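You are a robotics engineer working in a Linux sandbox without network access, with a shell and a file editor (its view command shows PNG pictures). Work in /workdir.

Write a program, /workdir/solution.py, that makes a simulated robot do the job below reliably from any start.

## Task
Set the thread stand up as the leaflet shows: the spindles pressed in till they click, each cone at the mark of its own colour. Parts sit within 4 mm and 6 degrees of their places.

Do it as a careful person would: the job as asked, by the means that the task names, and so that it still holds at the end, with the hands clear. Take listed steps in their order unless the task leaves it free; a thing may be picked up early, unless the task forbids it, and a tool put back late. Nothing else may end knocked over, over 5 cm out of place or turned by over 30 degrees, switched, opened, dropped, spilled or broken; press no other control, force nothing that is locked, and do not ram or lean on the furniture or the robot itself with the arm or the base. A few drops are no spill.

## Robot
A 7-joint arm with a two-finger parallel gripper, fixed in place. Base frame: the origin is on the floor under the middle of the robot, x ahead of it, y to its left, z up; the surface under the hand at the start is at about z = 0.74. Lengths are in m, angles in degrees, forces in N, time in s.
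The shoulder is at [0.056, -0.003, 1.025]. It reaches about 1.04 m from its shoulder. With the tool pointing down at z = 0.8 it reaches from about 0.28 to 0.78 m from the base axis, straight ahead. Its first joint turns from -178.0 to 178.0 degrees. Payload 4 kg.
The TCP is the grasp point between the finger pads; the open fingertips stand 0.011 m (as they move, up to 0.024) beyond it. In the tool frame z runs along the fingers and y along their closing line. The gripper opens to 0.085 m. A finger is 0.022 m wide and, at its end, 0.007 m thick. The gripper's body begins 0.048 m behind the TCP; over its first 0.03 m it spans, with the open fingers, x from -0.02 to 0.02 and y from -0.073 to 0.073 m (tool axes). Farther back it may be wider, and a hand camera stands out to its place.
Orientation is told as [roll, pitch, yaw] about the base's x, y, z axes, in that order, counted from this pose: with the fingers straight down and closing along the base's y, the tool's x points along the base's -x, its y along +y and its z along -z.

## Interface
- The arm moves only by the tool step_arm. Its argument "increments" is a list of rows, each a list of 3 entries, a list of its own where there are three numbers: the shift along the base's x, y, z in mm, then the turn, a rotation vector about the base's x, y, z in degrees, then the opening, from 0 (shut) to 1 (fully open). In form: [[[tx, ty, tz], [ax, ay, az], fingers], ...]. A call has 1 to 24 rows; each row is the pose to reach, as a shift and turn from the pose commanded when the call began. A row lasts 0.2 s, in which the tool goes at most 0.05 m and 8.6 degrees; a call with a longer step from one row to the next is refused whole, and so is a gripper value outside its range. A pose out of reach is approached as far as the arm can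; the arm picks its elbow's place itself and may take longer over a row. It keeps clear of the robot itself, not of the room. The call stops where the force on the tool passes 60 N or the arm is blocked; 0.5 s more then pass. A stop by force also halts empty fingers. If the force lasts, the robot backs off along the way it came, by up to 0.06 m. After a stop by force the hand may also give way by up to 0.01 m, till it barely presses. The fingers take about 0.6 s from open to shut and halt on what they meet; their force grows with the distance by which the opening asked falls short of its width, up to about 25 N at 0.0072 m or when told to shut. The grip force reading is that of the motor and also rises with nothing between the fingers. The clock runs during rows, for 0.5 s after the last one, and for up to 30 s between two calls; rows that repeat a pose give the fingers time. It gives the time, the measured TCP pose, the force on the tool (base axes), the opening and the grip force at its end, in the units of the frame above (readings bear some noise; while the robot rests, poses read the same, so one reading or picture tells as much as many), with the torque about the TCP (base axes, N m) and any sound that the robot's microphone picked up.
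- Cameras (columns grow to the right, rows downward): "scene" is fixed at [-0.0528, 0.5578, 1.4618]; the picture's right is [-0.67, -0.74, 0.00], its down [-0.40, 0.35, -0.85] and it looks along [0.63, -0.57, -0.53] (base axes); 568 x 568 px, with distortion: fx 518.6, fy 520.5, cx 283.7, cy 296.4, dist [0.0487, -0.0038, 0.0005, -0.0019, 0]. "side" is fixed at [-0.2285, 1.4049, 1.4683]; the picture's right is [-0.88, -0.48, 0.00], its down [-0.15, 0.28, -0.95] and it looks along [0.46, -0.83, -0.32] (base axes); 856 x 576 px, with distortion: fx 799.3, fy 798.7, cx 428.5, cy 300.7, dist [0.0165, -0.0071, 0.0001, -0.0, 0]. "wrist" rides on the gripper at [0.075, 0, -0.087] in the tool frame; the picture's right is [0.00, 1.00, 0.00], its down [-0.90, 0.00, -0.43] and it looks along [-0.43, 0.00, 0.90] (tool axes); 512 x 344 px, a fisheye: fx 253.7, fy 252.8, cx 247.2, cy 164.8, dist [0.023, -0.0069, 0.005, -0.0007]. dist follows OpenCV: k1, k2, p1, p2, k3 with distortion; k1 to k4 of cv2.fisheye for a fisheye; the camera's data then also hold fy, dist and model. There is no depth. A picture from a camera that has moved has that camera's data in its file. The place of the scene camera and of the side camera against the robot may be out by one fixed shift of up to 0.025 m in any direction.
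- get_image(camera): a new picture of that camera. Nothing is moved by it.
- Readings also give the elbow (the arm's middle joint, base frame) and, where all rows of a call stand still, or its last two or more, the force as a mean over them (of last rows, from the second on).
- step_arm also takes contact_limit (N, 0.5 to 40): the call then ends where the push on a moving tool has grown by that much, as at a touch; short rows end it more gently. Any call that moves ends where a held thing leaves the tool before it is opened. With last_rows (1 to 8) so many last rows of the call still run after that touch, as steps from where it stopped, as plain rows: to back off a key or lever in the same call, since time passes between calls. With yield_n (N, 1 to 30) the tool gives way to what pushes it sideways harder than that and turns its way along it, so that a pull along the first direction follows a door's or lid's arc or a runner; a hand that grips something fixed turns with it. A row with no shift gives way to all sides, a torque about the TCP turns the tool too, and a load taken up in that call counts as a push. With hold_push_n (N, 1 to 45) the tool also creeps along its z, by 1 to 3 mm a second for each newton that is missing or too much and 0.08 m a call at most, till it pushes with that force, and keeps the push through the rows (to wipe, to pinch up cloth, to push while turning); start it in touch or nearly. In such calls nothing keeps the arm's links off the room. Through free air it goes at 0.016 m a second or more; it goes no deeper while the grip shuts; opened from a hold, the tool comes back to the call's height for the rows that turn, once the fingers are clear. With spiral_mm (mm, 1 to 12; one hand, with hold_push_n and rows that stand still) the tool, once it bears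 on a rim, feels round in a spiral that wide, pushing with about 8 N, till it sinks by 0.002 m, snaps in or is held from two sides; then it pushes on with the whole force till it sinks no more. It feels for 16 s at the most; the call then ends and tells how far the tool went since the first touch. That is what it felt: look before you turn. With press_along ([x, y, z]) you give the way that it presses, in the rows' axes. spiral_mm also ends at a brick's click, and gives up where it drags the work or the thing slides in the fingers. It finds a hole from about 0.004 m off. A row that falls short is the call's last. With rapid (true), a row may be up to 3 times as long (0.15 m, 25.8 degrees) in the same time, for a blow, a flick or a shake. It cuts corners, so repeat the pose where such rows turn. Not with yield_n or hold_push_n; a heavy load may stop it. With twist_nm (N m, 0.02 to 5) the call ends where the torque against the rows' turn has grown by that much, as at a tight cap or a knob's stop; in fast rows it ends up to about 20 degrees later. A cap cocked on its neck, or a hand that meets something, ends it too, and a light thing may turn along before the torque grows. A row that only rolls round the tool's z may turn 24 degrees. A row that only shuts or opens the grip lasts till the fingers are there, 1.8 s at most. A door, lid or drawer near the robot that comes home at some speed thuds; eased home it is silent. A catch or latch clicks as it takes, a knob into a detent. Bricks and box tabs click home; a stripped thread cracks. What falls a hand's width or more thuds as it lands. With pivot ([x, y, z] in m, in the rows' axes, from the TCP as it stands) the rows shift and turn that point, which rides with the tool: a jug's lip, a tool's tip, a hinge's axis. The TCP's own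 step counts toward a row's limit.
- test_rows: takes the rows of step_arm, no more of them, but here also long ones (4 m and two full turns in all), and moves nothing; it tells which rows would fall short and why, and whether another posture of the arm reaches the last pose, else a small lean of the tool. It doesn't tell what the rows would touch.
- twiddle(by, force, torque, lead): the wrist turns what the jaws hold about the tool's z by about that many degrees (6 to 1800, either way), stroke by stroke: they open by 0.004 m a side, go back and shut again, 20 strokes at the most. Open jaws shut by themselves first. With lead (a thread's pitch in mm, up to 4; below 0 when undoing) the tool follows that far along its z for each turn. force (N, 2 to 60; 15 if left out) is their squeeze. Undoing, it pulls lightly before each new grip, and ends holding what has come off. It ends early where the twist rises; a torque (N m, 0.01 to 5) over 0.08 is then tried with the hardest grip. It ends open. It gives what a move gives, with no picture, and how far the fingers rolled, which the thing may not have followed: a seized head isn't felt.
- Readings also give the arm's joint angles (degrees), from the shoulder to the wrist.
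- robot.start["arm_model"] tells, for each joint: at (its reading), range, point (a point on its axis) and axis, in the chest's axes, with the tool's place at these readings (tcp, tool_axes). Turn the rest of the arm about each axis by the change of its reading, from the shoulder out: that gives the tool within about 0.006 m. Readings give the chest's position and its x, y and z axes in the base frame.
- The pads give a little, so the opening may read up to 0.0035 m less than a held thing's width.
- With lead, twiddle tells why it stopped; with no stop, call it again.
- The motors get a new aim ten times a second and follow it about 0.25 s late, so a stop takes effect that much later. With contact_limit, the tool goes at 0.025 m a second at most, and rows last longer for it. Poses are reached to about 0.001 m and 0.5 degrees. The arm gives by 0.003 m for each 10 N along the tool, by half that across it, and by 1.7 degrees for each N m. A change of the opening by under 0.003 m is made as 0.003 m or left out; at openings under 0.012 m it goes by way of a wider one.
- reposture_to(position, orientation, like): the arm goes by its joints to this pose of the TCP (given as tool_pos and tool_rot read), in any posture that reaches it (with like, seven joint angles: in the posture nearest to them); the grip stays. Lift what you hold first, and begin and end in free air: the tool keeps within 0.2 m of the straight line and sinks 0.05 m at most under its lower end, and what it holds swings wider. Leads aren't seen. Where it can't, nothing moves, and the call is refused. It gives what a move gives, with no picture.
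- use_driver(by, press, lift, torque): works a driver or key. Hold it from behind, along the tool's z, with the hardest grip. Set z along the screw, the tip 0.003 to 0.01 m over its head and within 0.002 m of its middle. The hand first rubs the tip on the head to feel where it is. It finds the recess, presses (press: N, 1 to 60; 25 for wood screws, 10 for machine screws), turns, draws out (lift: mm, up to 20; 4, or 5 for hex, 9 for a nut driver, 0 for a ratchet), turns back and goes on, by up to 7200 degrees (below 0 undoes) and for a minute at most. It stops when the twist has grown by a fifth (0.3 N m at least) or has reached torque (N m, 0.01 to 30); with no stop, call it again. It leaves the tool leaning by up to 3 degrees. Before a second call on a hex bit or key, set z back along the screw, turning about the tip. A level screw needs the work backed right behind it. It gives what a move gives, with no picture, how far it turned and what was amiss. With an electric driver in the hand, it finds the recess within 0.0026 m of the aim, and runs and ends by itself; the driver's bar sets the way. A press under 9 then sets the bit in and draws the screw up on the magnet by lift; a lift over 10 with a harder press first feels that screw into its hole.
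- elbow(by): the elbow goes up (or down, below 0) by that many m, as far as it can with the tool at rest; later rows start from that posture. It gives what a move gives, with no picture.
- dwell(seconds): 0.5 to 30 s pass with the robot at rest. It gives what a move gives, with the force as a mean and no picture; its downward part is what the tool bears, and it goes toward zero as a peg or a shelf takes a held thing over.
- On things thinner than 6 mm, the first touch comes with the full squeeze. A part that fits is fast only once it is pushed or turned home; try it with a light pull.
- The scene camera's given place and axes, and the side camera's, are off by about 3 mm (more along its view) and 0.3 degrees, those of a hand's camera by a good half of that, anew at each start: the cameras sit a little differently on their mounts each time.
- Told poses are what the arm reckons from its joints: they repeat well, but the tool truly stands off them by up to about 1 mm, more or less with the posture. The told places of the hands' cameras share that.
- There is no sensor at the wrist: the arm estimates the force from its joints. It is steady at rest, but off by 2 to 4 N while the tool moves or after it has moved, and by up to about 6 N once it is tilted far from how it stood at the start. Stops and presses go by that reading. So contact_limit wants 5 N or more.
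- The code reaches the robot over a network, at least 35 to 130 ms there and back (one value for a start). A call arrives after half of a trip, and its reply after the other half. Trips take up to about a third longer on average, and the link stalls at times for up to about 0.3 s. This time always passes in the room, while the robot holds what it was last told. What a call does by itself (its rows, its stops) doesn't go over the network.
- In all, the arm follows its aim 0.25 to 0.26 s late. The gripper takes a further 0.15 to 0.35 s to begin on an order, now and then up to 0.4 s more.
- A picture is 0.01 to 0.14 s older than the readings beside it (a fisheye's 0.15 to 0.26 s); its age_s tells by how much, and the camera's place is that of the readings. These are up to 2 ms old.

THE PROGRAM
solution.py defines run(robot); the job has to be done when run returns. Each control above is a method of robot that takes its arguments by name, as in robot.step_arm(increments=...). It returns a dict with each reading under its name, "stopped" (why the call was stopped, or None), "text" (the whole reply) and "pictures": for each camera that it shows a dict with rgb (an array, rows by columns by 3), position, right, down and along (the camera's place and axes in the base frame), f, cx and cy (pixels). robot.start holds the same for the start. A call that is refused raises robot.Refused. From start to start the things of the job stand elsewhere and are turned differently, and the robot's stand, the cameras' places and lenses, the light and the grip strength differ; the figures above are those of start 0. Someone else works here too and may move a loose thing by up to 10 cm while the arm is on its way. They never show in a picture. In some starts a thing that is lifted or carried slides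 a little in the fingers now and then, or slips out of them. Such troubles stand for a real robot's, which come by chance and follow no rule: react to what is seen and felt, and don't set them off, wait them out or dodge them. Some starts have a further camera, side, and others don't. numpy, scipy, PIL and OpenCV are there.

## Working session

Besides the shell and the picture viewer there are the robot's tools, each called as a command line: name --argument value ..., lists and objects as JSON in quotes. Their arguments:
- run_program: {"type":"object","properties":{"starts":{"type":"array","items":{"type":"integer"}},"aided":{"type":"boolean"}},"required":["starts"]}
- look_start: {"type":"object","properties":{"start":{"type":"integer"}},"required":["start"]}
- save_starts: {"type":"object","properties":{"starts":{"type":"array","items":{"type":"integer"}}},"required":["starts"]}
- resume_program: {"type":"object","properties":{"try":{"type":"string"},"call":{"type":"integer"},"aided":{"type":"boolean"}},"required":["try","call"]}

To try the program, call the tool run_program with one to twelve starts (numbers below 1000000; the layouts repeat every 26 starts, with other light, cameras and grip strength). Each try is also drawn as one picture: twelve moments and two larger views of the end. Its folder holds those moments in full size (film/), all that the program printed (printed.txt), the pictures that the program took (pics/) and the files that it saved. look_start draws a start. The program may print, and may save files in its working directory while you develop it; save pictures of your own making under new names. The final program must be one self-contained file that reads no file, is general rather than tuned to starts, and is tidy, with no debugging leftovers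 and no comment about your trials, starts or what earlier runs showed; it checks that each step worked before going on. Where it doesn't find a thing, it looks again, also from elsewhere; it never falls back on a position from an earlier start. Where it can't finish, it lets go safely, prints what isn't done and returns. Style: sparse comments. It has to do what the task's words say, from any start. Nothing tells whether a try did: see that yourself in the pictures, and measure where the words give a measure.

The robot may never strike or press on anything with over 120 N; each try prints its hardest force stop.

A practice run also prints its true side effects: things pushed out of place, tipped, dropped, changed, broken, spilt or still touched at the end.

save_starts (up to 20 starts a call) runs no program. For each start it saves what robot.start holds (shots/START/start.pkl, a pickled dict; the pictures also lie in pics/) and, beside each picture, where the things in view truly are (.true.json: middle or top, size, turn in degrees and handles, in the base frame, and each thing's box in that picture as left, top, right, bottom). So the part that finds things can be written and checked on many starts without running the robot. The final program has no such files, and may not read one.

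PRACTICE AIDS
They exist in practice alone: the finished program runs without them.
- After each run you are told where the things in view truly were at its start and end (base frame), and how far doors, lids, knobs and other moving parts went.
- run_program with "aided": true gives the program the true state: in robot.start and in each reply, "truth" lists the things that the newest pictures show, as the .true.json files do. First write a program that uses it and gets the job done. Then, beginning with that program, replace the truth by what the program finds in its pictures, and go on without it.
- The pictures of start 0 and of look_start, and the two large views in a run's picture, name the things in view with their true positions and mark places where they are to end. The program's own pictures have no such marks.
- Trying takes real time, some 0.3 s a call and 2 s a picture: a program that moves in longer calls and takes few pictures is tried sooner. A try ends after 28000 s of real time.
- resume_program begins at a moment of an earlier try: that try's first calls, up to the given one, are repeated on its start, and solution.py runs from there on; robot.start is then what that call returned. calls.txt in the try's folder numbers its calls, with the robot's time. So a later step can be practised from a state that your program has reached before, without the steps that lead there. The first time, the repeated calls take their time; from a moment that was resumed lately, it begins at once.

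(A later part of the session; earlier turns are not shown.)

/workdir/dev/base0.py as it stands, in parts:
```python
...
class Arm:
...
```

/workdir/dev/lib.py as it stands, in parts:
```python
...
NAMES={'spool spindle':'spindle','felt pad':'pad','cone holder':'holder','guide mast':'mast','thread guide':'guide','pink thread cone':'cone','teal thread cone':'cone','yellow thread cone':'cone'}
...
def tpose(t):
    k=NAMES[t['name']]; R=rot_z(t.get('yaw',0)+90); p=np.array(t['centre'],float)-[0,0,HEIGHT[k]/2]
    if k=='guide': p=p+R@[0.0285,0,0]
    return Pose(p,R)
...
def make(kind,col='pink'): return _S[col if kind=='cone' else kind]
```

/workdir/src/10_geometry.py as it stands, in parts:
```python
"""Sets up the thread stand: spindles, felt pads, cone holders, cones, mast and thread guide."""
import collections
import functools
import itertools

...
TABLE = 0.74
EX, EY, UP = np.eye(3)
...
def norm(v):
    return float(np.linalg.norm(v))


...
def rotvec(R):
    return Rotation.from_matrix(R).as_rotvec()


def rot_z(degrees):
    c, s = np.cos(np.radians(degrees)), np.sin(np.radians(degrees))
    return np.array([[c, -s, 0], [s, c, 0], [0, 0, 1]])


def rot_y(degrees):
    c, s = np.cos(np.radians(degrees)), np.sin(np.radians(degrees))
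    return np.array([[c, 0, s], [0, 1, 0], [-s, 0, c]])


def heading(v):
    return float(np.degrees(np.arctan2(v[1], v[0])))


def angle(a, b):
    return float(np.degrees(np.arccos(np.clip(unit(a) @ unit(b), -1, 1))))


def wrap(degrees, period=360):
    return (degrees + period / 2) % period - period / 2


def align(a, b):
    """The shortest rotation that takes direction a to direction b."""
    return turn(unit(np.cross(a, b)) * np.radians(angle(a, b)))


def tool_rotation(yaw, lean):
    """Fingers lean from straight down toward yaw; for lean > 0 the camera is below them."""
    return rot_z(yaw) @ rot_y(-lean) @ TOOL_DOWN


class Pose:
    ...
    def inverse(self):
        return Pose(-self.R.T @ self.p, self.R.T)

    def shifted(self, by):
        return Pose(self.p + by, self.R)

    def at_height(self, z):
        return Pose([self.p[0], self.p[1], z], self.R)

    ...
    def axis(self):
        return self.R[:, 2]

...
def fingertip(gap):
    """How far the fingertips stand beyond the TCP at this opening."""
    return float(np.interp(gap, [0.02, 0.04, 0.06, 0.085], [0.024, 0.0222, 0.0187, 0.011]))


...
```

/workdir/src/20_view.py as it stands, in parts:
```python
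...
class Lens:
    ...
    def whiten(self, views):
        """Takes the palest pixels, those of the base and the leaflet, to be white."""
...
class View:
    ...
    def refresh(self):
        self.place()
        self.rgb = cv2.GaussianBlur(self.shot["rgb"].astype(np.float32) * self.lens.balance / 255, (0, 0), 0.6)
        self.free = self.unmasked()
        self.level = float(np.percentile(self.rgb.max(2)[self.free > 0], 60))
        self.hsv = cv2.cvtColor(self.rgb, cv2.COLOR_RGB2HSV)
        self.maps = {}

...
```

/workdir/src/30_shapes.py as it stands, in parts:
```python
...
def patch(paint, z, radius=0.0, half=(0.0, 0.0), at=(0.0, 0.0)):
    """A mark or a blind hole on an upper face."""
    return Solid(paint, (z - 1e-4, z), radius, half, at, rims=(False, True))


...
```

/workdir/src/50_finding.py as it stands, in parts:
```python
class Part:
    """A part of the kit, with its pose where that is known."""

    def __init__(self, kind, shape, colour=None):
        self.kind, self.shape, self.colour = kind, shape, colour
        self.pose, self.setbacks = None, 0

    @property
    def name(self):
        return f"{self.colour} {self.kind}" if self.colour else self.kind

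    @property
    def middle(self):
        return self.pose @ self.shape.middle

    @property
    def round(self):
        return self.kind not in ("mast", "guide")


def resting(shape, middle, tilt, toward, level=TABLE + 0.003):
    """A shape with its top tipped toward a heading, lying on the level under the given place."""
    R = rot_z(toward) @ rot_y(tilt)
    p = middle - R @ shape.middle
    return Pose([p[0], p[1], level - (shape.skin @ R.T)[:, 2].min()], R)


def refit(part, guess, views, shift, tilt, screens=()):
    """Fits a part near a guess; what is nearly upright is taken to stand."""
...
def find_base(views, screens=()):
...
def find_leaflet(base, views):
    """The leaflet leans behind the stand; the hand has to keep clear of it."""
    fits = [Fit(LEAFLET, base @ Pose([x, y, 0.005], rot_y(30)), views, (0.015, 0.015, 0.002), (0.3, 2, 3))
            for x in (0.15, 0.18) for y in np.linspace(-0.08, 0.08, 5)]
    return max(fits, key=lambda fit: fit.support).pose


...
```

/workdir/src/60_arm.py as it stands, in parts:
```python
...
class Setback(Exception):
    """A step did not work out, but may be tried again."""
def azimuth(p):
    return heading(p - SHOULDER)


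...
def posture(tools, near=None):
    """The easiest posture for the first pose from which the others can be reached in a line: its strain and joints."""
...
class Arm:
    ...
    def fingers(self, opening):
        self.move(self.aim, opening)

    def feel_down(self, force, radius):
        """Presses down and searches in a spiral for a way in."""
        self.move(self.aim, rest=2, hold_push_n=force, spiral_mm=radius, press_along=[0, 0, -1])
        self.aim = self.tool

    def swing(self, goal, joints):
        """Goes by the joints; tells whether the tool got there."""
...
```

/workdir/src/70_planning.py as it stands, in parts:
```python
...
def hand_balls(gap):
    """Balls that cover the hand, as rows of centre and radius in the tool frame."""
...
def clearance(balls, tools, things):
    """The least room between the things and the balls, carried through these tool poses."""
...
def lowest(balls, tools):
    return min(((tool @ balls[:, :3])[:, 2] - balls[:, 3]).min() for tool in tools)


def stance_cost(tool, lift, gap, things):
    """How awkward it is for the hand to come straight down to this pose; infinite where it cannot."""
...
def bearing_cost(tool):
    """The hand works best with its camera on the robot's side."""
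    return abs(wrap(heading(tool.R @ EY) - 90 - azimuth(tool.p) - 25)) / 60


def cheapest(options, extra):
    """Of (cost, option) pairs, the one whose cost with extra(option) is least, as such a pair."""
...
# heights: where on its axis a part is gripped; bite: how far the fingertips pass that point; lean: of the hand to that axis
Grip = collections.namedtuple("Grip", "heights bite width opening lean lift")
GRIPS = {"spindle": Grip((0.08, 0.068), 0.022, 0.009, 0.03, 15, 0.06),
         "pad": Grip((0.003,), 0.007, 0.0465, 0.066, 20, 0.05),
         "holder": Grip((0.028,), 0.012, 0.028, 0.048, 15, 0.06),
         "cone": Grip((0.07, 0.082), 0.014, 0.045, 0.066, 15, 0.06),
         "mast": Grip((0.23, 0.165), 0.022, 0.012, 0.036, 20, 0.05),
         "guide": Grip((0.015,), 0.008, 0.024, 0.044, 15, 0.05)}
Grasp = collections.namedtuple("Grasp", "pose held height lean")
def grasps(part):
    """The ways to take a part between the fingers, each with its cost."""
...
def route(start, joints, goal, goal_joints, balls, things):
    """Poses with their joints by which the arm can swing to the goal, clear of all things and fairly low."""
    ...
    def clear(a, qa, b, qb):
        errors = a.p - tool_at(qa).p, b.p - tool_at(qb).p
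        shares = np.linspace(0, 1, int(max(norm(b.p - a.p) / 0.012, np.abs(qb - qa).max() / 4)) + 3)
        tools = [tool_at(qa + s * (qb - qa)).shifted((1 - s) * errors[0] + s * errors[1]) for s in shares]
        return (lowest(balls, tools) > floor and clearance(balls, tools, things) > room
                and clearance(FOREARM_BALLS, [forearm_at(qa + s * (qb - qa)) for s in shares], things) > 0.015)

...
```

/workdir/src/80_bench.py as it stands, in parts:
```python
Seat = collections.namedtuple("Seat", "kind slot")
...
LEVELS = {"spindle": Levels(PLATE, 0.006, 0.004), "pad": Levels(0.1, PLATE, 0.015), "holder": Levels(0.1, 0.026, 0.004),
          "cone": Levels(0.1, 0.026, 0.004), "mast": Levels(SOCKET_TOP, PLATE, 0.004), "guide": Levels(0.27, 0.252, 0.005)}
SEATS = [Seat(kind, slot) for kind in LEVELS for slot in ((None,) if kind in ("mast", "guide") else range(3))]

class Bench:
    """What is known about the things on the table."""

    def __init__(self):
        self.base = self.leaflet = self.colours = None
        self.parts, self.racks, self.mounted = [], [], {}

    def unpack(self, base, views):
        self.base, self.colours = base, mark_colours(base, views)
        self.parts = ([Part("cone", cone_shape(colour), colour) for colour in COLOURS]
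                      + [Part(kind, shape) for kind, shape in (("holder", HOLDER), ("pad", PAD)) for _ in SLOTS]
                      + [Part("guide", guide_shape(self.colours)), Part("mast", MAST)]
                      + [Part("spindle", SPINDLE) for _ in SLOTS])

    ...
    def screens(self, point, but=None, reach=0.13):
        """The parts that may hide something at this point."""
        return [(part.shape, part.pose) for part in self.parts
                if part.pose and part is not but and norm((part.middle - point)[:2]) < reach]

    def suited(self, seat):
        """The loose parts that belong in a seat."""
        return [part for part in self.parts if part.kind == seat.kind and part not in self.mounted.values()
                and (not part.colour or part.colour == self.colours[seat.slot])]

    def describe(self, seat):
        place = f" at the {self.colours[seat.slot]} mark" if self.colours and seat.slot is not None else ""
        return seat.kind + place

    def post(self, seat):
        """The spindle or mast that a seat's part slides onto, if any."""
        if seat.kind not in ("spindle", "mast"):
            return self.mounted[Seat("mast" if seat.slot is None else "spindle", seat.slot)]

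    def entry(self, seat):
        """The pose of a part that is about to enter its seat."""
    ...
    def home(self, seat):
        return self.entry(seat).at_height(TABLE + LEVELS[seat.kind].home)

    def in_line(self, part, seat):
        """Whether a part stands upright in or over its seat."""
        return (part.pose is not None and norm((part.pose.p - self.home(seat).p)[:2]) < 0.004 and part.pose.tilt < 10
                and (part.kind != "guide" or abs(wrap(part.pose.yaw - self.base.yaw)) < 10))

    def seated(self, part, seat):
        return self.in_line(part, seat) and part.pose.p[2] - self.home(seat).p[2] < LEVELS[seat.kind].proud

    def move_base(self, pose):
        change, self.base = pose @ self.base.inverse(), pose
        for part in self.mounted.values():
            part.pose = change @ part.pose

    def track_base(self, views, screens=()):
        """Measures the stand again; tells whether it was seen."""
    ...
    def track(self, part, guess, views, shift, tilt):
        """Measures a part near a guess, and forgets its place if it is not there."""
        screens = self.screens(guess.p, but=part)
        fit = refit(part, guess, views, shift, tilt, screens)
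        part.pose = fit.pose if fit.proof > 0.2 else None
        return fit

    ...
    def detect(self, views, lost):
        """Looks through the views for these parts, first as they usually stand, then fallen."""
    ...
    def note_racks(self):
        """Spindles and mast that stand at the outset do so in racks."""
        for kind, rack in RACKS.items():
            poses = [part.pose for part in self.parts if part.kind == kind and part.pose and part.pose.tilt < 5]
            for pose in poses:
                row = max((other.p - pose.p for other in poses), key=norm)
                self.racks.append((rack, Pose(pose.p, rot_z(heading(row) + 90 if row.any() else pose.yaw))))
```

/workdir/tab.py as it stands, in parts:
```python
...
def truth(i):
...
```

```bash
cd /workdir; python3 - <<'E'
p='src/50_finding.py'; s=open(p).read()
s=s.replace("        self.pose, self.setbacks = None, 0","        self.pose = self.hint = None\n        self.tries, self.shunned = 0, []")
s=s.replace('"""A part of the kit, with its pose where that is known."""','"""A part of the kit, with its pose where that is known and the place where it was last."""')
open(p,'w').write(s)

p='src/70_planning.py'; s=open(p).read()
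s=s.replace('"heights bite width opening lean lift"','"heights bite width opening lean"')
for a,b in (("0.03, 15, 0.06)","0.03, 15)"),("0.066, 20, 0.05)","0.066, 20)"),("0.048, 15, 0.06)","0.048, 15)"),("0.066, 15, 0.06)","0.066, 15)"),("0.036, 20, 0.05)","0.036, 20)"),("0.044, 15, 0.05)","0.044, 15)")):
    assert a in s; s=s.replace(a,b)
open(p,'w').write(s)

p='src/80_bench.py'; s=open(p).read()
s=s.replace('''            return self.mounted[Seat("mast" if seat.slot is None else "spindle", seat.slot)]''','''            return self.mounted.get(Seat("mast" if seat.slot is None else "spindle", seat.slot))''')
s=s.replace('''        screens = self.screens(guess.p, but=part)
        fit = refit(part, guess, views, shift, tilt, screens)
        part.pose = fit.pose if fit.proof > 0.2 else None
''','''        fit = refit(part, guess, views, shift, tilt, self.screens(guess.p, but=part))
        part.pose = fit.pose if (fit.proof if len(views) > 1 else fit.support) > 0.2 else None
        part.hint = guess @ part.shape.middle
''')
open(p,'w').write(s)
E
cat > src/75_choices.py <<'E'


def headroom(shape, pose, tool, least=0.0):
    """How far the hand has to rise for its fingertips to be above a part."""
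    return max(0.05, least, (pose @ shape.skin)[:, 2].max() - (tool @ [0, 0, fingertip(0)])[2] + 0.018)


def tool_for(held, pose, spin):
    return pose @ Pose([0, 0, 0], rot_z(spin)) @ held.inverse()


def placement(part, held, pose, rise, things):
    """The easiest way to bring a held part down to a pose: its cost, the turn about the part's axis and the drop left."""
    spins = {"guide": (0,), "mast": (0, 90, 180, 270)}.get(part.kind, range(0, 360, 10))
    drops = (0.002, 0.005, 0.008, 0.012, 0.018, 0.026) if part.kind == "pad" else (0,)
    gap, options = GRIPS[part.kind].opening, []
    for spin, drop in itertools.product(spins, drops):
        tool = tool_for(held, pose.shifted(drop * UP), spin)
        if tool.axis[2] < -0.4 and lowest(hand_balls(gap), [tool]) > TABLE:
            options.append((bearing_cost(tool) + 300 * drop + 3 * abs(tool.R[2, 1]), (spin, drop)))

    def extra(option):
        tool = tool_for(held, pose.shifted(option[1] * UP), option[0])
        return stance_cost(tool, headroom(part.shape, pose, tool, rise), gap, things)

    return cheapest(options, extra)


def parking(part, held, base, things):
    """The best bare spot before the stand to set a part down for a new grip: its cost and the part's pose there."""
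    stances = [(0, 0, 0)] if part.kind in ("pad", "holder", "cone", "guide") else []
    if part.kind not in ("pad", "guide"):
        stances += [(2 + abs(away) / 30, 96 if part.kind in ("holder", "cone") else 90, 180 + away) for away in (0, 30, -30)]
    skin, options = np.column_stack([part.shape.skin, np.zeros(len(part.shape.skin))]), []
    for (cost, tilt, toward), x, y in itertools.product(stances, (-0.14, -0.21), (0, -0.07, 0.07)):
        spot = base @ [x, y, 0]
        pose = resting(part.shape, spot, tilt, azimuth(spot) + toward, TABLE)
        if clearance(skin, [pose], things) > 0.03:
            options.append((cost + 5 * abs(y) - 2 * x, pose))
    return cheapest(options, lambda pose: placement(part, held, pose, 0, things)[0])


def choose_grasp(part, rise, things, onward):
    """The best grasp, given what the rest will cost with the part held so; None if there is none."""
    gap, known = GRIPS[part.kind].opening, {}

    def extra(grasp):
        tool = grasp.pose @ grasp.held.inverse()
        key = grasp.height, grasp.lean, round(grasp.held.p[2] / 0.003)
        if known.get(key) == np.inf:
            return np.inf
        lift = headroom(part.shape, grasp.pose, tool, rise)
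        cost = stance_cost(tool, lift, gap, things)
        way_down = [tool.shifted(z * UP) for z in np.linspace(0, lift, 5)]
        if cost == np.inf or clearance(hand_balls(gap), way_down, [(part.shape, grasp.pose)]) < 0.003:
            return np.inf
        if key not in known:
            known[key] = onward(grasp.held)
        return cost + known[key] + 2 * sum(norm(rotvec(tool.R @ other.R.T)) < 0.3 for other in part.shunned)

    return cheapest(grasps(part), extra)[1]
E
cat > src/85_hand.py <<'E'


def aimed_at(point, yaw, lean, distance):
    R = tool_rotation(yaw, lean)
    return Pose(point - distance * R[:, 2], R)


class Hand:
    """The arm with what it carries, moving clear of the things on the bench."""

    def __init__(self, robot, bench):
        self.arm, self.bench = Arm(robot), bench
        self.part = self.grasp = self.held = self.grip_gap = None

    def balls(self):
        balls = hand_balls(round(self.arm.gap, 3))
        if not self.part:
            return balls
        skin = self.held @ self.part.shape.skin
        return np.vstack([balls, np.column_stack([skin, np.full(len(skin), 0.003)])])

    def room(self, tool):
        return clearance(self.balls(), [tool], self.bench.things())

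    def load(self):
        return [(self.part.shape, self.arm.tool @ self.held)] if self.part else []

    def persist(self, move):
        """Makes a move; if it is stopped for a lost grip that turns out to hold, goes on."""
        for _ in range(4):
            if move():
                return True
            if not self.part or "left the tool" not in self.arm.stopped:
                break
            self.arm.move(self.arm.aim)
            self.look()
        return False

    def move(self, goal, **options):
        return self.persist(lambda: self.arm.move(goal, **options))

    def lower(self, height, force=6):
        """Goes straight down until something is felt; tells how far short it ended."""
        for _ in range(2):
            self.move(self.arm.aim.at_height(height), contact_limit=force)
            if self.arm.tool.p[2] - height < 0.0045:
                break
        return self.arm.tool.p[2] - height

    def go(self, goal, joints=None):
        """Takes a clear way to a pose in free air; tells whether it got there."""
        arm = self.arm
        joints = posture([goal], arm.joints)[1] if joints is None else joints
        if joints is None or self.room(goal) < 0.003:
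            return False
        path = route(arm.aim, arm.joints, goal, joints, self.balls(), self.bench.things())
        return path is not None and all(self.leg(*stop) for stop in path)

    def leg(self, goal, joints):
        if norm(goal.p - self.arm.aim.p) < 0.09 and np.abs(joints - self.arm.joints).max() < 20:
            return self.move(goal, step=0.025)
        return self.persist(lambda: self.arm.swing(goal, joints))

    def look(self):
        """Takes a picture, and checks in it how a carried part sits in the fingers."""
        view = self.arm.look()
        if self.part and not self.see_load(view):
            part, self.part = self.part, None
            part.hint = (self.arm.tool @ self.held) @ part.shape.middle
            self.arm.fingers(GRIPS[part.kind].opening)
            raise Setback(f"the {part.name} slipped from the fingers")
        return view

    def see_load(self, view):
        if self.arm.gap < 0.004:
            return False
        point, closing = self.grasp.height * UP, view.tool.R @ EY

        def fit_from(held, doubt):
            pose = view.tool @ held
            axes = np.column_stack([np.cross(closing, pose.axis), closing, pose.axis])
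            return Fit(self.part.shape, pose, [view], (0.0008 * doubt, 0.0004, 0.004 * doubt), (0.4, 2.5 * doubt, 0.01), axes, pose @ point)

        fit = fit_from(self.grasp.held, 1)
        if fit.support < 0.3:
            pivot = self.grasp.held @ point
            swung = [Pose(pivot, rot_y(a)) @ self.grasp.held.shifted(-pivot) for a in range(-60, 61, 15)]
            other = max((fit_from(held, 3) for held in swung + [self.held]), key=lambda fit: fit.support)
            if other.support > max(0.25, fit.support + 0.1):
                fit, self.grasp = other, self.grasp._replace(held=view.tool.inverse() @ other.pose)
        if fit.support > 0.15:
            self.held = view.tool.inverse() @ fit.pose
        return fit.support > 0.15 or (self.part.kind != "pad" and abs(self.arm.gap - self.grip_gap) < 0.003)

    def peek(self, tool):
        """A picture from beside a tool pose, to give depth to the one taken from the pose itself."""
        side, back = tool.R @ EY, -rot_z(azimuth(tool.p)) @ EX
        for (z, x), way in itertools.product(((0.025, 0), (0, 0), (0.025, 0.04)), (1, -1)):
            goal = tool.shifted(way * 0.04 * side + z * UP + x * back)
            if self.room(goal) > 0.012 and self.go(goal):
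                return [self.look()]
        return []

    def take(self, part, grasp):
        """Shuts the fingers on a part that stands between them; felt only gets a light squeeze."""
        grip, point = GRIPS[part.kind], grasp.height * UP
        for opening in (grip.width + 0.008, grip.width) if part.kind == "pad" else (0,):
            self.arm.fingers(opening)
        if not 0.7 * grip.width < self.arm.gap < 1.3 * grip.width:
            self.arm.fingers(grip.opening)
            raise Setback(f"the fingers missed the {part.name}")
        seen = self.arm.tool.inverse() @ (grasp.pose @ point)
        self.held = grasp.held.shifted((seen - grasp.held @ point) * (1, 0, 1))
        self.part, self.grasp, self.grip_gap, part.pose = part, grasp._replace(held=self.held), self.arm.gap, None

    def release(self, rise=0.0):
        """Lets go and draws straight up."""
        part, self.part = self.part, None
        part.pose = self.arm.tool @ self.held
        self.arm.fingers(GRIPS[part.kind].opening)
        self.arm.move(self.arm.aim.shifted(headroom(part.shape, part.pose, self.arm.tool, rise) * UP), step=0.02)

    def withdraw(self):
        """Draws straight up into free air."""
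        if self.arm.tool.p[2] < TABLE + 0.32:
            goals = [self.arm.aim.shifted(rise * UP) for rise in (0.04, 0.07, 0.11)]
            self.arm.move(next((goal for goal in goals if self.room(goal) > 0.015), goals[-1]), step=0.02)

    def press(self, point, forces):
        """Presses straight down on a point with the shut fingertips, with one force after the other till it clicks."""
        arm = self.arm
        tools = [aimed_at(point, azimuth(point) + turned, 0, fingertip(0) + 0.03) for turned in (25, 70, 115, -25)]
        tool = min(tools, key=lambda tool: posture([tool, tool.shifted(-0.04 * UP)], arm.joints)[0])
        if not self.go(tool):
            raise Setback("there is no way to press from above")
        arm.fingers(0)
        self.lower(tool.p[2] - 0.032)
        for force in forces:
            if not arm.clicked:
                arm.move(arm.aim, rest=8, hold_push_n=force)
        arm.move(tool.shifted(0.01 * UP))
        arm.fingers(0.04)
E
cat > src/90_job.py <<'E'


HOVER = 0.025


class Job:
    def __init__(self, robot):
        self.bench = Bench()
        self.hand = Hand(robot, self.bench)
        self.arm, self.hitches = self.hand.arm, (Setback, robot.Refused)

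    def lost(self):
        return [part for part in self.bench.parts if not part.pose and part is not self.hand.part]

    def look_from(self, tools):
        return [self.hand.look() for tool in tools if self.hand.go(tool)]

    def survey(self, radius):
        """Pictures of the whole table from above."""
        if not self.bench.base and self.arm.tool.p[2] < TABLE + 0.32:
            self.arm.move(self.arm.aim.at_height(TABLE + 0.34))
        bearings = sorted((-62, -42, -22, 0, 20, 40), reverse=azimuth(self.arm.tool.p) > -10)
        return self.look_from([Pose(SHOULDER + rot_z(b) @ [radius, 0, 0], tool_rotation(b + 15, 12)).at_height(TABLE + 0.33)
                               for b in bearings])

    def look_over(self, place):
        """Nearer pictures of one patch of the table."""
        point, views = np.array([*place[:2], TABLE]), []
        distances = (0.34,) if any(part.kind == "mast" for part in self.lost()) else (0.21, 0.27, 0.34)
        for aside, lean in ((-0.06, 15), (0, 0), (0.06, 15)):
            spot = point + rot_z(azimuth(point)) @ [0, aside, 0]
            tools = (aimed_at(spot, azimuth(point) + 20, lean + more, d) for d in distances for more in (0, 15, 30))
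            if any(self.hand.go(tool) for tool in tools):
                views.append(self.hand.look())
        return views

    def find_stand(self):
        """Finds the stand, wherever it is now, and gives the pictures taken for that."""
        views, bench = [], self.bench
        for radius in (0.46, 0.36, 0.54):
            views += self.survey(radius)
            if views and not bench.base:
                self.arm.lens.whiten(views)
            if bench.base and bench.track_base(views, self.hand.load()):
                return views
            base = find_base(views, self.hand.load())
            if base and not bench.base:
                bench.unpack(base, views)
            if base:
                bench.move_base(base)
                return views
        raise Setback("the stand is nowhere to be seen")

    def calibrate(self, views):
        """Finds the camera's true seat on the hand from how the stand looks in these views."""
        fit = Fit(BASE, self.bench.base, views, (0.004, 0.004, 0.0005), (0.1, 0.1, 1), lens=self.arm.lens, rounds=4)
        self.bench.move_base(Pose([*fit.pose.p[:2], TABLE], rot_z(fit.pose.yaw)))
        for view in views:
            view.refresh()

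    def get_bearings(self):
        bench = self.bench
        self.arm.fingers(FULL_GAP)
        views = self.find_stand()
        self.calibrate(views)
        bench.leaflet = find_leaflet(bench.base, views)
        bench.detect(views, self.lost())
        hole = bench.base @ (PLATE * UP)
        stances = (20, 0, 0.16), (20, 35, 0.1), (20, 0, 0.08), (95, 10, 0.08), (170, -25, 0.09), (170, 0, 0.15)
        near = self.look_from([aimed_at(hole, azimuth(hole) + turned, lean, distance) for turned, lean, distance in stances])
        self.calibrate(views + near)
        bench.detect(views + near[:1], self.lost())
        for part in self.lost():
            with contextlib.suppress(Setback):
                self.search(part)
        bench.note_racks()

    def search(self, part):
        """Looks for a lost part or its like: where it was last, then over the whole table, then patch by patch."""
        if part.pose:
            return
        self.arm.fingers(FULL_GAP)
        patches = [np.array([x, y]) for y in np.arange(-0.55, 0.5, 0.2) for x in (0.42, 0.68)]
        if part.hint is not None:
            patches = [part.hint, None] + sorted(patches, key=lambda patch: norm(patch - part.hint[:2]))
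        for place in patches + [None]:
            views = self.find_stand() if place is None else self.look_over(place)
            self.bench.detect(views, sorted(self.lost(), key=lambda other: other is part))
            if part.pose:
                return
        raise Setback(f"the {part.name} is nowhere to be seen")

    def plan_grasp(self, part, seat, rise):
        """A grasp that leads straight to the seat or, failing that, to a spot where the part can be taken anew."""
        bench, things = self.bench, self.bench.things(but=part)
        grasp = (choose_grasp(part, rise, things, lambda held: placement(part, held, bench.home(seat), stroke(seat) + HOVER, things)[0])
                 or choose_grasp(part, rise, things, lambda held: parking(part, held, bench.base, things)[0]))
        if not grasp:
            raise Setback(f"the {part.name} cannot be gripped where it is")
        return grasp

    def sight(self, part, grasp, views, shift, tilt):
        """Measures a part again; gives the grasp moved along with it."""
        before = part.pose
        fit = self.bench.track(part, before, views, shift, tilt)
        if not part.pose or (fit.by_view[-1] < 0.08 and fit.lengths[-1] > 60):
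            part.pose = None
            raise Setback(f"the {part.name} is not where it was")
        return grasp._replace(pose=part.pose @ before.inverse() @ grasp.pose)

    def pick(self, part, seat):
        hand, arm = self.hand, self.arm
        arm.fingers(GRIPS[part.kind].opening)
        rise = self.bench.entry(seat).p[2] + HOVER - part.pose.p[2] if self.bench.in_line(part, seat) else 0
        for _ in range(4):
            planned = self.plan_grasp(part, seat, rise)
            tool = planned.pose @ planned.held.inverse()
            lift = headroom(part.shape, planned.pose, tool, rise) * UP
            views = hand.peek(tool.shifted(lift))
            if not hand.go(tool.shifted(lift), posture([tool.shifted(lift), tool], arm.joints)[1]):
                part.shunned.append(tool)
                raise Setback(f"there is no way to the {part.name}")
            views.append(hand.look())
            grasp = self.sight(part, planned, views, 0.004, 3 if part.pose.tilt < 10 else 6)
            change = planned.pose.inverse() @ grasp.pose
            if norm(change @ part.shape.middle - part.shape.middle) < 0.006 and norm(rotvec(change.R)) < 0.1:
                break
        tool = grasp.pose @ grasp.held.inverse()
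        hand.move(tool.shifted(lift))
        part.shunned.append(tool)
        if hand.lower(tool.p[2], 8) > 0.004:
            raise Setback(f"the way down to the {part.name} is blocked")
        grasp = self.sight(part, grasp, views + [hand.look()], 0.0015, 1.5)
        tool = grasp.pose @ grasp.held.inverse()
        if norm((tool.p - arm.tool.p)[:2]) > 0.0012:
            hand.move(arm.aim.shifted((tool.p - arm.tool.p) * (1, 1, 0)))
        hand.take(part, grasp)
        hand.move(arm.aim.shifted(lift), step=0.015)
        hand.look()
        part.shunned.pop()

    def park(self):
        """Sets the carried part down on the bare table."""
        hand, part, things = self.hand, self.hand.part, self.bench.things()
        _, pose = parking(part, hand.held, self.bench.base, things)
        if not pose:
            raise Setback(f"there is no room to set the {part.name} down")
        _, (spin, drop) = placement(part, hand.held, pose, 0, things)
        tool = tool_for(hand.held, pose.shifted(drop * UP), spin)
        if not hand.go(tool.shifted(0.04 * UP), posture([tool.shifted(0.04 * UP), tool], self.arm.joints)[1]):
            raise Setback(f"there is no way to set the {part.name} down")
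        hand.look()
        tool = tool_for(hand.held, pose.shifted(drop * UP), spin)
        hand.move(tool.shifted(0.02 * UP))
        hand.lower(tool.p[2] - 0.002)
        hand.release()

    def sight_seat(self, seat, views):
        """Measures the stand, and the mast if the guide is to go on it; tells whether they were where expected."""
        bench, post = self.bench, self.bench.post(seat)
        if not bench.track_base(views, self.hand.load()):
            self.find_stand()
            return False
        if post and post.kind == "mast":
            fit = Fit(MAST, post.pose, views, (0.0003, 0.0003, 0.0003), (0.5, 0.5, 1), pivot=post.pose.p, screens=self.hand.load())
            post.pose = fit.pose if fit.support > 0.3 else post.pose
        return True

    def insert(self, seat):
        """Brings the carried part over its seat and lowers it in; False if it needs a new grip for that."""
        hand, arm, bench, depth = self.hand, self.arm, self.bench, stroke(seat)

        def tool(height):
            return tool_for(hand.held, bench.entry(seat).shifted(height * UP), spin)

        for _ in range(5):
            _, way = placement(hand.part, hand.held, bench.home(seat), depth + HOVER, bench.things())
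            if not way:
                return False
            (spin, drop), views = way, []
            if not hand.go(tool(HOVER), posture([tool(HOVER), tool(drop - depth)], arm.joints)[1]):
                raise Setback(f"there is no way to the place of the {bench.describe(seat)}")
            for height in (0.006, 0.004):
                views.append(hand.look())
                if not self.sight_seat(seat, views) or norm(rotvec(tool(0).R @ arm.tool.R.T)) > 0.12:
                    break
                hand.move(tool(height), step=0.01)
            else:
                if self.sink(seat, tool(drop - depth).p[2]):
                    return True
                hand.move(arm.aim.at_height(tool(HOVER).p[2]), step=0.015)
        raise Setback(f"the {bench.describe(seat)} does not go in")

    def sink(self, seat, height):
        """Lowers a part from the mouth of its seat, feeling for the way in if it bears on the rim."""
        hand, arm = self.hand, self.arm
        if seat.kind == "pad":
            before = hand.held
            hand.lower(arm.aim.p[2] - 0.013)
            hand.look()
            if norm(hand.held.p - before.p) > 0.004 or angle(hand.held.axis, before.axis) > 10:
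                return False
            return hand.lower(height) < 0.01
        arm.clicked = False
        if hand.lower(height - 0.002) > 0.007:
            arm.feel_down(10, 4)
            if hand.lower(height - 0.002) > 0.007 and not arm.clicked:
                return False
        if seat.kind == "spindle" and not arm.clicked:
            arm.move(arm.aim.shifted(-0.008 * UP), contact_limit=20)
        return True

    def measure(self, part, seat):
        """Looks how a part that was let go sits in its seat."""
        views = [self.hand.look()] + self.hand.peek(self.arm.aim)
        left = part.pose
        self.bench.track_base(views)
        self.bench.track(part, Pose(self.bench.home(seat).p, align(left.axis, UP) @ left.R), views, 0.002, 2)
        if not part.pose:
            self.bench.track(part, left, views, 0.008, 8)

    def mount(self, part, seat):
        hand, arm, bench = self.hand, self.arm, self.bench
        arm.clicked = False
        if not bench.seated(part, seat):
            self.pick(part, seat)
            if not self.insert(seat):
                self.park()
                return
            hand.release(stroke(seat) + HOVER)
            self.measure(part, seat)
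        if bench.in_line(part, seat):
            top = part.pose @ (part.shape.height * UP)
            if part.kind == "spindle" and not arm.clicked:
                hand.press(top, (20, 32, 45))
                self.measure(part, seat)
                if not arm.clicked and part.tries < 3:
                    raise Setback(f"the {bench.describe(seat)} did not click")
            elif part.kind == "guide" and not bench.seated(part, seat):
                hand.press(top, (12,))
                self.measure(part, seat)
        if not bench.seated(part, seat):
            raise Setback(f"the {bench.describe(seat)} does not sit right")
        bench.mounted[seat] = part

    def open_seats(self):
        return [seat for seat in SEATS if seat not in self.bench.mounted]

    def mount_next(self, kind):
        """Mounts the part of this kind that promises least trouble."""
        bench = self.bench
        if self.hand.part:
            self.park()
        for part in self.lost():
            if part.kind == kind:
                self.search(part)
        pairs = [(part, seat) for seat in self.open_seats() if seat.kind == kind for part in bench.suited(seat)]
        part, seat = min(pairs, key=lambda pair: (not bench.in_line(*pair), pair[0].tries, round(norm(pair[0].pose.p - bench.base.p), 3),
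                                                  -norm(pair[0].pose.p - bench.home(pair[1]).p)))
        part.tries += 1
        self.mount(part, seat)

    def inspect(self):
        """Looks at the finished stand from the front, and reopens the seats whose parts are not in them."""
        bench = self.bench
        self.arm.fingers(FULL_GAP)
        spots = [bench.base @ [0, y, 0.15] for y in (-0.06, 0.06, 0)]
        views = self.look_from([aimed_at(spot, azimuth(spot) + 15, 35, 0.24) for spot in spots])
        bench.track_base(views)
        for seat in SEATS:
            if views and seat.kind in ("cone", "mast", "guide"):
                part = bench.mounted.pop(seat)
                bench.track(part, part.pose, views, 0.002, 2)
                if bench.seated(part, seat):
                    bench.mounted[seat] = part

    def assemble(self):
        """Takes the leaflet's steps in order, trying each again after a setback."""
        self.get_bearings()
        spare = collections.Counter({kind: 14 for kind in LEVELS})
        while self.open_seats():
            kind = self.open_seats()[0].kind
            spare[kind] -= 1
            try:
                self.mount_next(kind)
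            except self.hitches as hitch:
                if spare[kind] <= 0:
                    raise
                print(f"Trying again: {hitch}.")
                self.hand.withdraw()
            if not self.open_seats():
                self.inspect()
            if spare[kind] < 0:
                return

    def let_go(self):
        """Sets down what is still carried and takes the hand clear."""
        with contextlib.suppress(*self.hitches):
            self.hand.withdraw()
            if self.hand.part:
                self.park()
        if self.hand.part:
            self.hand.lower(TABLE + 0.02)
            self.hand.release()
        self.hand.withdraw()


def run(robot):
    job = Job(robot)
    try:
        job.assemble()
    except job.hitches as hitch:
        print(f"Giving up: {hitch}.")
    job.let_go()
    undone = [job.bench.describe(seat) for seat in job.open_seats()]
    print("Not done: " + ", ".join(undone) + "." if undone else "The thread stand is set up.")
E
rm src/85_job.py
python3 - <<'E'
p='/workdir/src/80_bench.py'; s=open(p).read()
s=s.replace('''

class Bench:''','''

def stroke(seat):
    return LEVELS[seat.kind].entry - LEVELS[seat.kind].home


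class Bench:''')
open(p,'w').write(s)
p='/workdir/src/10_geometry.py'; s=open(p).read()
s=s.replace("import collections\n","import collections\nimport contextlib\n")
open(p,'w').write(s)
E
cat > dev/t14.py <<'E'
# offline planner test on true layouts
from lib import *
sys.path.insert(0,'/workdir'); os.chdir('/workdir')
from tab import truth
def true_pose(t):
    k=NAMES[t['name']]
    if not t.get('tilt'): return tpose(t)
    return None
for i in map(int,sys.argv[1:]):
    T=truth(i)
    for t in T:
        if t['name'] in NAMES and t.get('tilt'): print(i,{k:v for k,v in t.items() if k!='box'})
E
cd dev; python3 t14.py $(seq 0 25)
```

```text
6 {'name': 'pink thread cone', 'centre': [0.711, 0.142, 0.8], 'size': [0.054, 0.054, 0.108], 'yaw': -157.0, 'tilt': 41, 'foot_top_z': [0.734, 0.866]}
6 {'name': 'teal thread cone', 'centre': [0.716, 0.203, 0.801], 'size': [0.054, 0.054, 0.108], 'yaw': -102.0, 'tilt': 2, 'foot_top_z': [0.746, 0.856]}
8 {'name': 'cone holder', 'centre': [0.538, 0.057, 0.773], 'size': [0.032, 0.03, 0.045], 'yaw': 11.0, 'tilt': 16, 'foot_top_z': [0.746, 0.799]}
9 {'name': 'yellow thread cone', 'centre': [0.764, 0.274, 0.769], 'size': [0.054, 0.054, 0.108], 'yaw': 55.0, 'tilt': 96, 'foot_top_z': [0.73, 0.807]}
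12 {'name': 'yellow thread cone', 'centre': [0.714, 0.242, 0.769], 'size': [0.054, 0.054, 0.108], 'yaw': 100.0, 'tilt': 96, 'foot_top_z': [0.733, 0.804]}
14 {'name': 'pink thread cone', 'centre': [0.753, 0.104, 0.762], 'size': [0.054, 0.054, 0.108], 'yaw': -33.0, 'tilt': 95, 'foot_top_z': [0.724, 0.8]}
15 {'name': 'yellow thread cone', 'centre': [0.713, 0.304, 0.768], 'size': [0.054, 0.054, 0.108], 'yaw': -89.0, 'tilt': 95, 'foot_top_z': [0.73, 0.806]}
17 {'name': 'pink thread cone', 'centre': [0.745, 0.153, 0.769], 'size': [0.054, 0.054, 0.108], 'yaw': -32.0, 'tilt': 96, 'foot_top_z': [0.726, 0.811]}
18 {'name': 'pink thread cone', 'centre': [0.741, 0.1, 0.769], 'size': [0.054, 0.054, 0.108], 'yaw': 152.0, 'tilt': 96, 'foot_top_z': [0.729, 0.808]}
20 {'name': 'pink thread cone', 'centre': [0.75, 0.002, 0.763], 'size': [0.054, 0.054, 0.108], 'yaw': 165.0, 'tilt': 96, 'foot_top_z': [0.728, 0.797]}
```

```bash
cd /workdir; python3 - <<'E'
p='src/90_job.py'; s=open(p).read()
s=s.replace("self.bench.detect(views, sorted(self.lost(), key=lambda other: other is part))","self.bench.detect(views, self.lost())")
open(p,'w').write(s)
E
cat > dev/t14.py <<'E'
# offline planner test on true layouts
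from lib import *
sys.path.insert(0,'/workdir'); os.chdir('/workdir')
from tab import truth
def bench_for(i,head=None):
    T=truth(i); B=Bench()
    b=[t for t in T if 'base' in t['name']]
    pads=[t for t in T if t['name']=='felt pad']; pm=np.mean([t['centre'] for t in pads],0)
    base=Pose([b[0]['centre'][0]-.014,b[0]['centre'][1],TABLE]) if b else Pose([.614 if pm[0]<.56 else .664,round((pm[1]-.341)/.05)*.05,TABLE])
    B.base,B.colours=base,COLOURS
    B.leaflet=base@Pose([.165,0,.005],rot_y(30))
    for t in T:
        if t['name'] in NAMES:
            k=NAMES[t['name']]; col=t['name'].split()[0] if k=='cone' else None
            P=Part(k,make(k,col),col); P.pose=tpose(t)
            if t.get('tilt',0)>5:
                R=rot_z(head if head is not None else t['yaw'])@rot_y(t['tilt']); P.pose=Pose(np.array(t['centre'])-R@P.shape.middle,R)
            B.parts.append(P)
    B.note_racks()
    return B
def desc(tool): return f"yaw{wrap(heading(tool.R@EY)-90-azimuth(tool.p)):.0f} tilt{angle(tool.axis,-UP):.0f}"
def play(B,verbose):
    aim=Pose([.45,0,1.07],tool_rotation(20,12)); q=posture([aim])[1]
    for seat in SEATS:
        part=min(B.suited(seat),key=lambda p:norm(p.pose.p-B.base.p))
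        for rep in range(3):
            t0=time.time(); things=B.things(but=part); how='direct'
            g=choose_grasp(part,0,things,lambda h:placement(part,h,B.home(seat),stroke(seat)+HOVER,things)[0])
            if not g: how='PARK'; g=choose_grasp(part,0,things,lambda h:parking(part,h,B.base,things)[0])
            if not g: print('  NO GRASP',part.name,part.pose.p,round(part.pose.tilt),round(time.time()-t0,1)); break
            tool=g.pose@g.held.inverse(); lift=headroom(part.shape,g.pose,tool); ab=tool.shifted(lift*UP); qa=posture([ab,tool],q)[1]
            balls=hand_balls(GRIPS[part.kind].opening)
            r1=route(aim,q,ab,qa,balls,B.things()) if qa is not None else None
            room=clearance(balls,[tool.shifted(z*UP) for z in np.linspace(0,lift,5)],things)
            skin=g.held@part.shape.skin; b2=np.vstack([hand_balls(GRIPS[part.kind].width),np.column_stack([skin,np.full(len(skin),.003)])])
            if how=='direct': pose,rise=B.home(seat),stroke(seat)+HOVER
            else: pose,rise=parking(part,g.held,B.base,things)[1],.04
            c,(spin,drop)=placement(part,g.held,pose,rise,things)
            end=tool_for(g.held,pose.shifted(drop*UP),spin); hov=tool_for(g.held,pose.shifted(rise*UP),spin); qh=posture([hov,end],qa)[1]
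            r2=route(ab,qa,hov,qh,b2,things) if qh is not None and qa is not None else None
            odd=how!='direct' or not r1 or not r2 or abs(g.lean-GRIPS[part.kind].lean)>12 or room<.008 or c>3.5 or time.time()-t0>8
            if verbose or odd: print(f'  {part.name:12s} {how} t{part.pose.tilt:.0f} h{g.height} lean{g.lean} pick[{desc(tool)} room{room*1e3:.0f} lift{lift*1e3:.0f}] place[{desc(end)} drop{drop} c{c:.1f}] routes',r1 and [round(p.p[2],2) for p,_ in r1],r2 and [round(p.p[2],2) for p,_ in r2],f'{time.time()-t0:.1f}s')
            part.pose=end@g.held if how!='direct' else Pose(pose.p,(end@g.held).R)
            aim=end.shifted(headroom(part.shape,part.pose,end,rise)*UP); q=posture([aim],qh)[1]
            if q is None: print('  no posture after',part.name); aim,q=hov,qh
            if how=='direct': break
        part.pose=B.home(seat); B.mounted[seat]=part
if __name__=='__main__':
    v=len(sys.argv)==2
    for i in map(int,sys.argv[1:]):
        B=bench_for(i); print(i,B.base.p); play(B,v)
E
cd dev; time python3 t14.py 0
```

```text
0 [ 0.61 -0.15  0.74]
  spindle      direct t0 h0.08 lean15 pick[yaw25 tilt15 room29 lift52] place[yaw24 tilt15 drop0 c0.0] routes [np.float64(0.88)] [np.float64(0.87)] 0.1s
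  spindle      direct t0 h0.08 lean15 pick[yaw29 tilt15 room29 lift52] place[yaw25 tilt15 drop0 c0.0] routes [np.float64(0.92), np.float64(0.92), np.float64(0.88)] [np.float64(0.88), np.float64(0.87), np.float64(0.87)] 0.2s
  spindle      direct t0 h0.08 lean15 pick[yaw23 tilt15 room37 lift52] place[yaw25 tilt15 drop0 c0.0] routes [np.float64(0.92), np.float64(0.92), np.float64(0.88)] [np.float64(0.88), np.float64(0.87), np.float64(0.87)] 0.2s
  pad          direct t0 h0.003 lean20 pick[yaw55 tilt20 room17 lift50] place[yaw24 tilt20 drop0.008 c6.4] routes [np.float64(0.9), np.float64(0.9), np.float64(0.82)] [np.float64(0.88), np.float64(0.88)] 7.2s
  pad          direct t0 h0.003 lean20 pick[yaw36 tilt20 room39 lift50] place[yaw25 tilt20 drop0.008 c6.4] routes [np.float64(0.9), np.float64(0.9), np.float64(0.82)] [np.float64(0.9), np.float64(0.9), np.float64(0.88)] 7.5s
  pad          direct t0 h0.003 lean20 pick[yaw29 tilt20 room50 lift50] place[yaw25 tilt20 drop0.008 c6.5] routes [np.float64(0.86), np.float64(0.82)] [np.float64(0.82), np.float64(0.88), np.float64(0.88)] 7.1s
  holder       direct t0 h0.028 lean15 pick[yaw33 tilt15 room21 lift50] place[yaw24 tilt15 drop0 c0.6] routes [np.float64(0.87), np.float64(0.83)] [np.float64(0.9), np.float64(0.9)] 0.3s
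  holder       direct t0 h0.028 lean15 pick[yaw41 tilt15 room22 lift50] place[yaw25 tilt15 drop0 c0.6] routes [np.float64(0.91), np.float64(0.83)] [np.float64(0.83), np.float64(0.9), np.float64(0.9)] 0.4s
  holder       direct t0 h0.028 lean15 pick[yaw30 tilt15 room50 lift50] place[yaw25 tilt15 drop0 c0.6] routes [np.float64(0.9), np.float64(0.83), np.float64(0.83)] [np.float64(0.83), np.float64(0.9), np.float64(0.9)] 0.2s
  yellow cone  direct t0 h0.07 lean15 pick[yaw29 tilt15 room24 lift72] place[yaw24 tilt15 drop0 c0.0] routes [np.float64(0.9)] [np.float64(0.98), np.float64(0.98), np.float64(0.94)] 0.2s
  pink cone    direct t0 h0.07 lean15 pick[yaw22 tilt15 room23 lift72] place[yaw25 tilt15 drop0 c0.0] routes [np.float64(0.9)] [np.float64(0.94), np.float64(0.94)] 0.2s
  teal cone    direct t0 h0.07 lean15 pick[yaw25 tilt15 room50 lift72] place[yaw15 tilt15 drop0 c0.2] routes [np.float64(0.9)] [np.float64(0.94), np.float64(0.94)] 0.2s
  mast         direct t0 h0.23 lean20 pick[yaw37 tilt20 room50 lift59] place[yaw14 tilt20 drop0 c0.2] routes [np.float64(0.94), np.float64(1.04), np.float64(1.04)] [np.float64(1.04)] 0.1s
  guide        direct t0 h0.015 lean30 pick[yaw-8 tilt30 room28 lift50] place[yaw14 tilt30 drop0 c0.7] routes [np.float64(0.82)] [np.float64(1.06)] 0.1s
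real	0m24.380s
user	0m24.496s
sys	0m0.056s
```

```bash
cd /workdir/dev; sed -i 's/\[round(p.p\[2\],2) for/[round(float(p.p[2]),2) for/g; s/or c>3.5 or time.time()-t0>8/or c>(7.5 if part.kind=="pad" else 3.5) or time.time()-t0>15/; s/abs(g.lean-GRIPS\[part.kind\].lean)>12/abs(g.lean-GRIPS[part.kind].lean)>17/' t14.py; (OMP_NUM_THREADS=1 python3 t14.py $(seq 1 13) > /tmp/a.txt 2>&1 & OMP_NUM_THREADS=1 python3 t14.py $(seq 14 25) > /tmp/b.txt 2>&1; wait); cat /tmp/a.txt /tmp/b.txt | cut -c1-200
```

```text
1 [ 0.61 -0.15  0.74]
2 [ 0.61 -0.1   0.74]
3 [ 0.61 -0.1   0.74]
4 [0.61 0.   0.74]
5 [ 0.61 -0.1   0.74]
6 [ 0.61 -0.1   0.74]
7 [ 0.61 -0.1   0.74]
8 [ 0.61 -0.15  0.74]
9 [ 0.66 -0.1   0.74]
  yellow cone  PARK t96 h0.07 lean105 pick[yaw34 tilt13 room20 lift66] place[yaw-180 tilt9 drop0 c2.6] routes [0.88, 0.84] [0.84, 0.81] 4.4s
  yellow cone  direct t96 h0.07 lean65 pick[yaw-180 tilt31 room50 lift64] place[yaw29 tilt65 drop0 c0.1] routes [0.91, 0.83] [0.96, 0.96, 0.94] 0.2s
10 [ 0.61 -0.1   0.74]
11 [ 0.61 -0.05  0.74]
12 [ 0.61 -0.1   0.74]
  yellow cone  direct t96 h0.07 lean65 pick[yaw79 tilt32 room50 lift61] place[yaw20 tilt65 drop0 c0.1] routes [0.88, 0.84] [0.97, 0.97, 0.97, 0.94] 0.2s
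13 [ 0.61 -0.1   0.74]
14 [0.61 0.   0.74]
  pink cone    PARK t95 h0.07 lean115 pick[yaw-43 tilt35 room6 lift54] place[yaw-180 tilt19 drop0 c2.6] routes [0.83] None 2.0s
  pink cone    PARK t96 h0.07 lean-90 pick[yaw0 tilt6 room50 lift66] place[yaw1 tilt12 drop0 c0.9] routes [0.91, 0.83] [0.85, 0.85, 0.81] 8.8s
  pink cone    PARK t96 h0.07 lean-75 pick[yaw0 tilt21 room50 lift65] place[yaw0 tilt21 drop0 c1.4] routes [0.83] [0.81] 11.9s
15 [ 0.61 -0.05  0.74]
  yellow cone  PARK t95 h0.07 lean-110 pick[yaw66 tilt18 room12 lift64] place[yaw1 tilt17 drop0 c0.9] routes [1.18, 1.18, 1.18, 0.84] [0.85, 0.85, 0.81] 4.2s
  yellow cone  PARK t96 h0.07 lean-90 pick[yaw0 tilt6 room50 lift66] place[yaw1 tilt12 drop0 c0.9] routes [0.83] [0.81] 12.4s
  yellow cone  PARK t96 h0.07 lean-90 pick[yaw0 tilt6 room50 lift66] place[yaw1 tilt12 drop0 c0.9] routes [0.83] [0.81] 11.8s
16 [ 0.61 -0.05  0.74]
17 [ 0.61 -0.1   0.74]
  pink cone    PARK t96 h0.07 lean-95 pick[yaw133 tilt30 room19 lift57] place[yaw1 tilt10 drop0 c0.9] routes [0.84] [0.82] 3.3s
  pink cone    direct t96 h0.07 lean65 pick[yaw175 tilt43 room50 lift52] place[yaw21 tilt65 drop0 c0.1] routes [0.87, 0.87, 0.83] [1.02, 1.02, 0.94] 0.4s
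18 [ 0.61 -0.15  0.74]
  NO GRASP pink cone [0.79 0.07 0.77] 96 1.5
19 [ 0.61 -0.15  0.74]
20 [ 0.61 -0.1   0.74]
  pink cone    direct t96 h0.07 lean65 pick[yaw163 tilt32 room21 lift62] place[yaw21 tilt65 drop0 c0.1] routes [0.83] [0.96, 0.96, 0.96, 0.96, 0.94] 0.4s
21 [ 0.61 -0.1   0.74]
22 [ 0.61 -0.1   0.74]
23 [ 0.61 -0.15  0.74]
24 [ 0.61 -0.1   0.74]
25 [0.61 0.   0.74]
```

```bash
cd /workdir; python3 - <<'E'
p='src/75_choices.py'; s=open(p).read()
s=s.replace("""            options.append((bearing_cost(tool) + 300 * drop + 3 * abs(tool.R[2, 1]), (spin, drop)))""","""            lean = max(0, angle(tool.axis, -UP) - 35)
            options.append((bearing_cost(tool) + lean / 15 + 300 * drop + 3 * abs(tool.R[2, 1]), (spin, drop)))""")
open(p,'w').write(s)
E
cat > dev/t15.py <<'E'
from t14 import *
B=bench_for(2); 
for seat in SEATS[:9]:
    p=B.suited(seat)[0]; p.pose=B.home(seat); B.mounted[seat]=p
seat=Seat('cone',1); part=B.suited(seat)[0]
for x in (-.14,-.21):
  for head in range(0,360,30):
    spot=B.base@[x,0,0]; part.pose=resting(part.shape,spot,96,azimuth(spot)+head,TABLE); things=B.things(but=part); t0=time.time()
    g=choose_grasp(part,0,things,lambda h:placement(part,h,B.home(seat),stroke(seat)+HOVER,things)[0])
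    if g:
        tool=g.pose@g.held.inverse(); print(x,head,g.lean,g.height,desc(tool),round(stance_cost(tool,.06,.066,things),1),posture([tool])[1].round(),round(time.time()-t0,1))
    else: print(x,head,None)
E
cd dev; python3 t15.py
```

```text
-0.14 0 65 0.07 yaw-1 tilt32 0.5 [ -10.   62.   17.   69.  -19.   84. -161.] 0.4
-0.14 30 60 0.07 yaw29 tilt37 0.5 [   9.   62.   17.   73.    5.   78. -165.] 0.3
-0.14 60 60 0.07 yaw58 tilt36 0.0 [   5.   57.    0.   83.   24.   71. -153.] 0.2
-0.14 90 45 0.07 yaw87 tilt51 0.0 [  18.   59.   -0.   95.   46.   67. -156.] 0.1
-0.14 120 45 0.07 yaw117 tilt51 0.5 [  24.   54.    0.  120. -102.  -52.    7.] 0.1
-0.14 150 50 0.07 yaw147 tilt47 0.5 [ 21.  51.  -0. 137. -68. -49.   4.] 0.2
-0.14 180 65 0.07 yaw175 tilt43 0.0 [  18.   46.   -0.  137.  109.   43. -137.] 0.5
-0.14 210 50 0.07 yaw-147 tilt47 0.5 [-48.  51.   0. 137.  68. -49.  -4.] 0.2
-0.14 240 45 0.07 yaw-117 tilt51 0.5 [-51.  54.  -0. 120. 102. -52.  -7.] 0.1
-0.14 270 45 0.07 yaw-87 tilt51 0.0 [-45.  59.   0.  95. -46.  67. 156.] 0.1
-0.14 300 45 0.07 yaw-58 tilt51 0.0 [-36.  67.  -0.  70. -28.  88. 155.] 0.1
-0.14 330 60 0.07 yaw-29 tilt36 0.6 [-23.  62.  -0.  69. -12.  84. 165.] 0.3
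-0.21 0 45 0.07 yaw0 tilt51 1.0 [-30.  73. -31.  65.  21. 101. 162.] 0.2
-0.21 30 45 0.07 yaw28 tilt51 0.6 [   4.   68.   16.   71.    2.   91. -159.] 0.1
-0.21 60 45 0.07 yaw57 tilt51 0.0 [   9.   62.    0.   86.   27.   79. -162.] 0.1
-0.21 90 45 0.07 yaw87 tilt51 0.0 [  20.   56.   -0.  106.   45.   63. -164.] 0.1
-0.21 120 45 0.07 yaw117 tilt51 0.5 [  29.   54.   -0.  130. -102.  -50.   -4.] 0.1
-0.21 150 55 0.07 yaw145 tilt45 0.0 [  27.   48.    0.  137.   89.   45. -160.] 0.2
-0.21 180 None
-0.21 210 55 0.07 yaw-145 tilt45 0.0 [-59.  48.  -0. 137. -89.  45. 160.] 0.2
-0.21 240 45 0.07 yaw-117 tilt51 0.5 [-61.  54.   0. 130. 102. -50.   4.] 0.1
-0.21 270 45 0.07 yaw-87 tilt51 0.0 [-52.  56.   0. 106. -45.  63. 164.] 0.1
-0.21 300 45 0.07 yaw-57 tilt51 0.0 [-41.  62.  -0.  86. -27.  79. 162.] 0.1
-0.21 330 45 0.07 yaw-28 tilt51 0.5 [-37.  68. -16.  71.  -2.  91. 159.] 0.1
```

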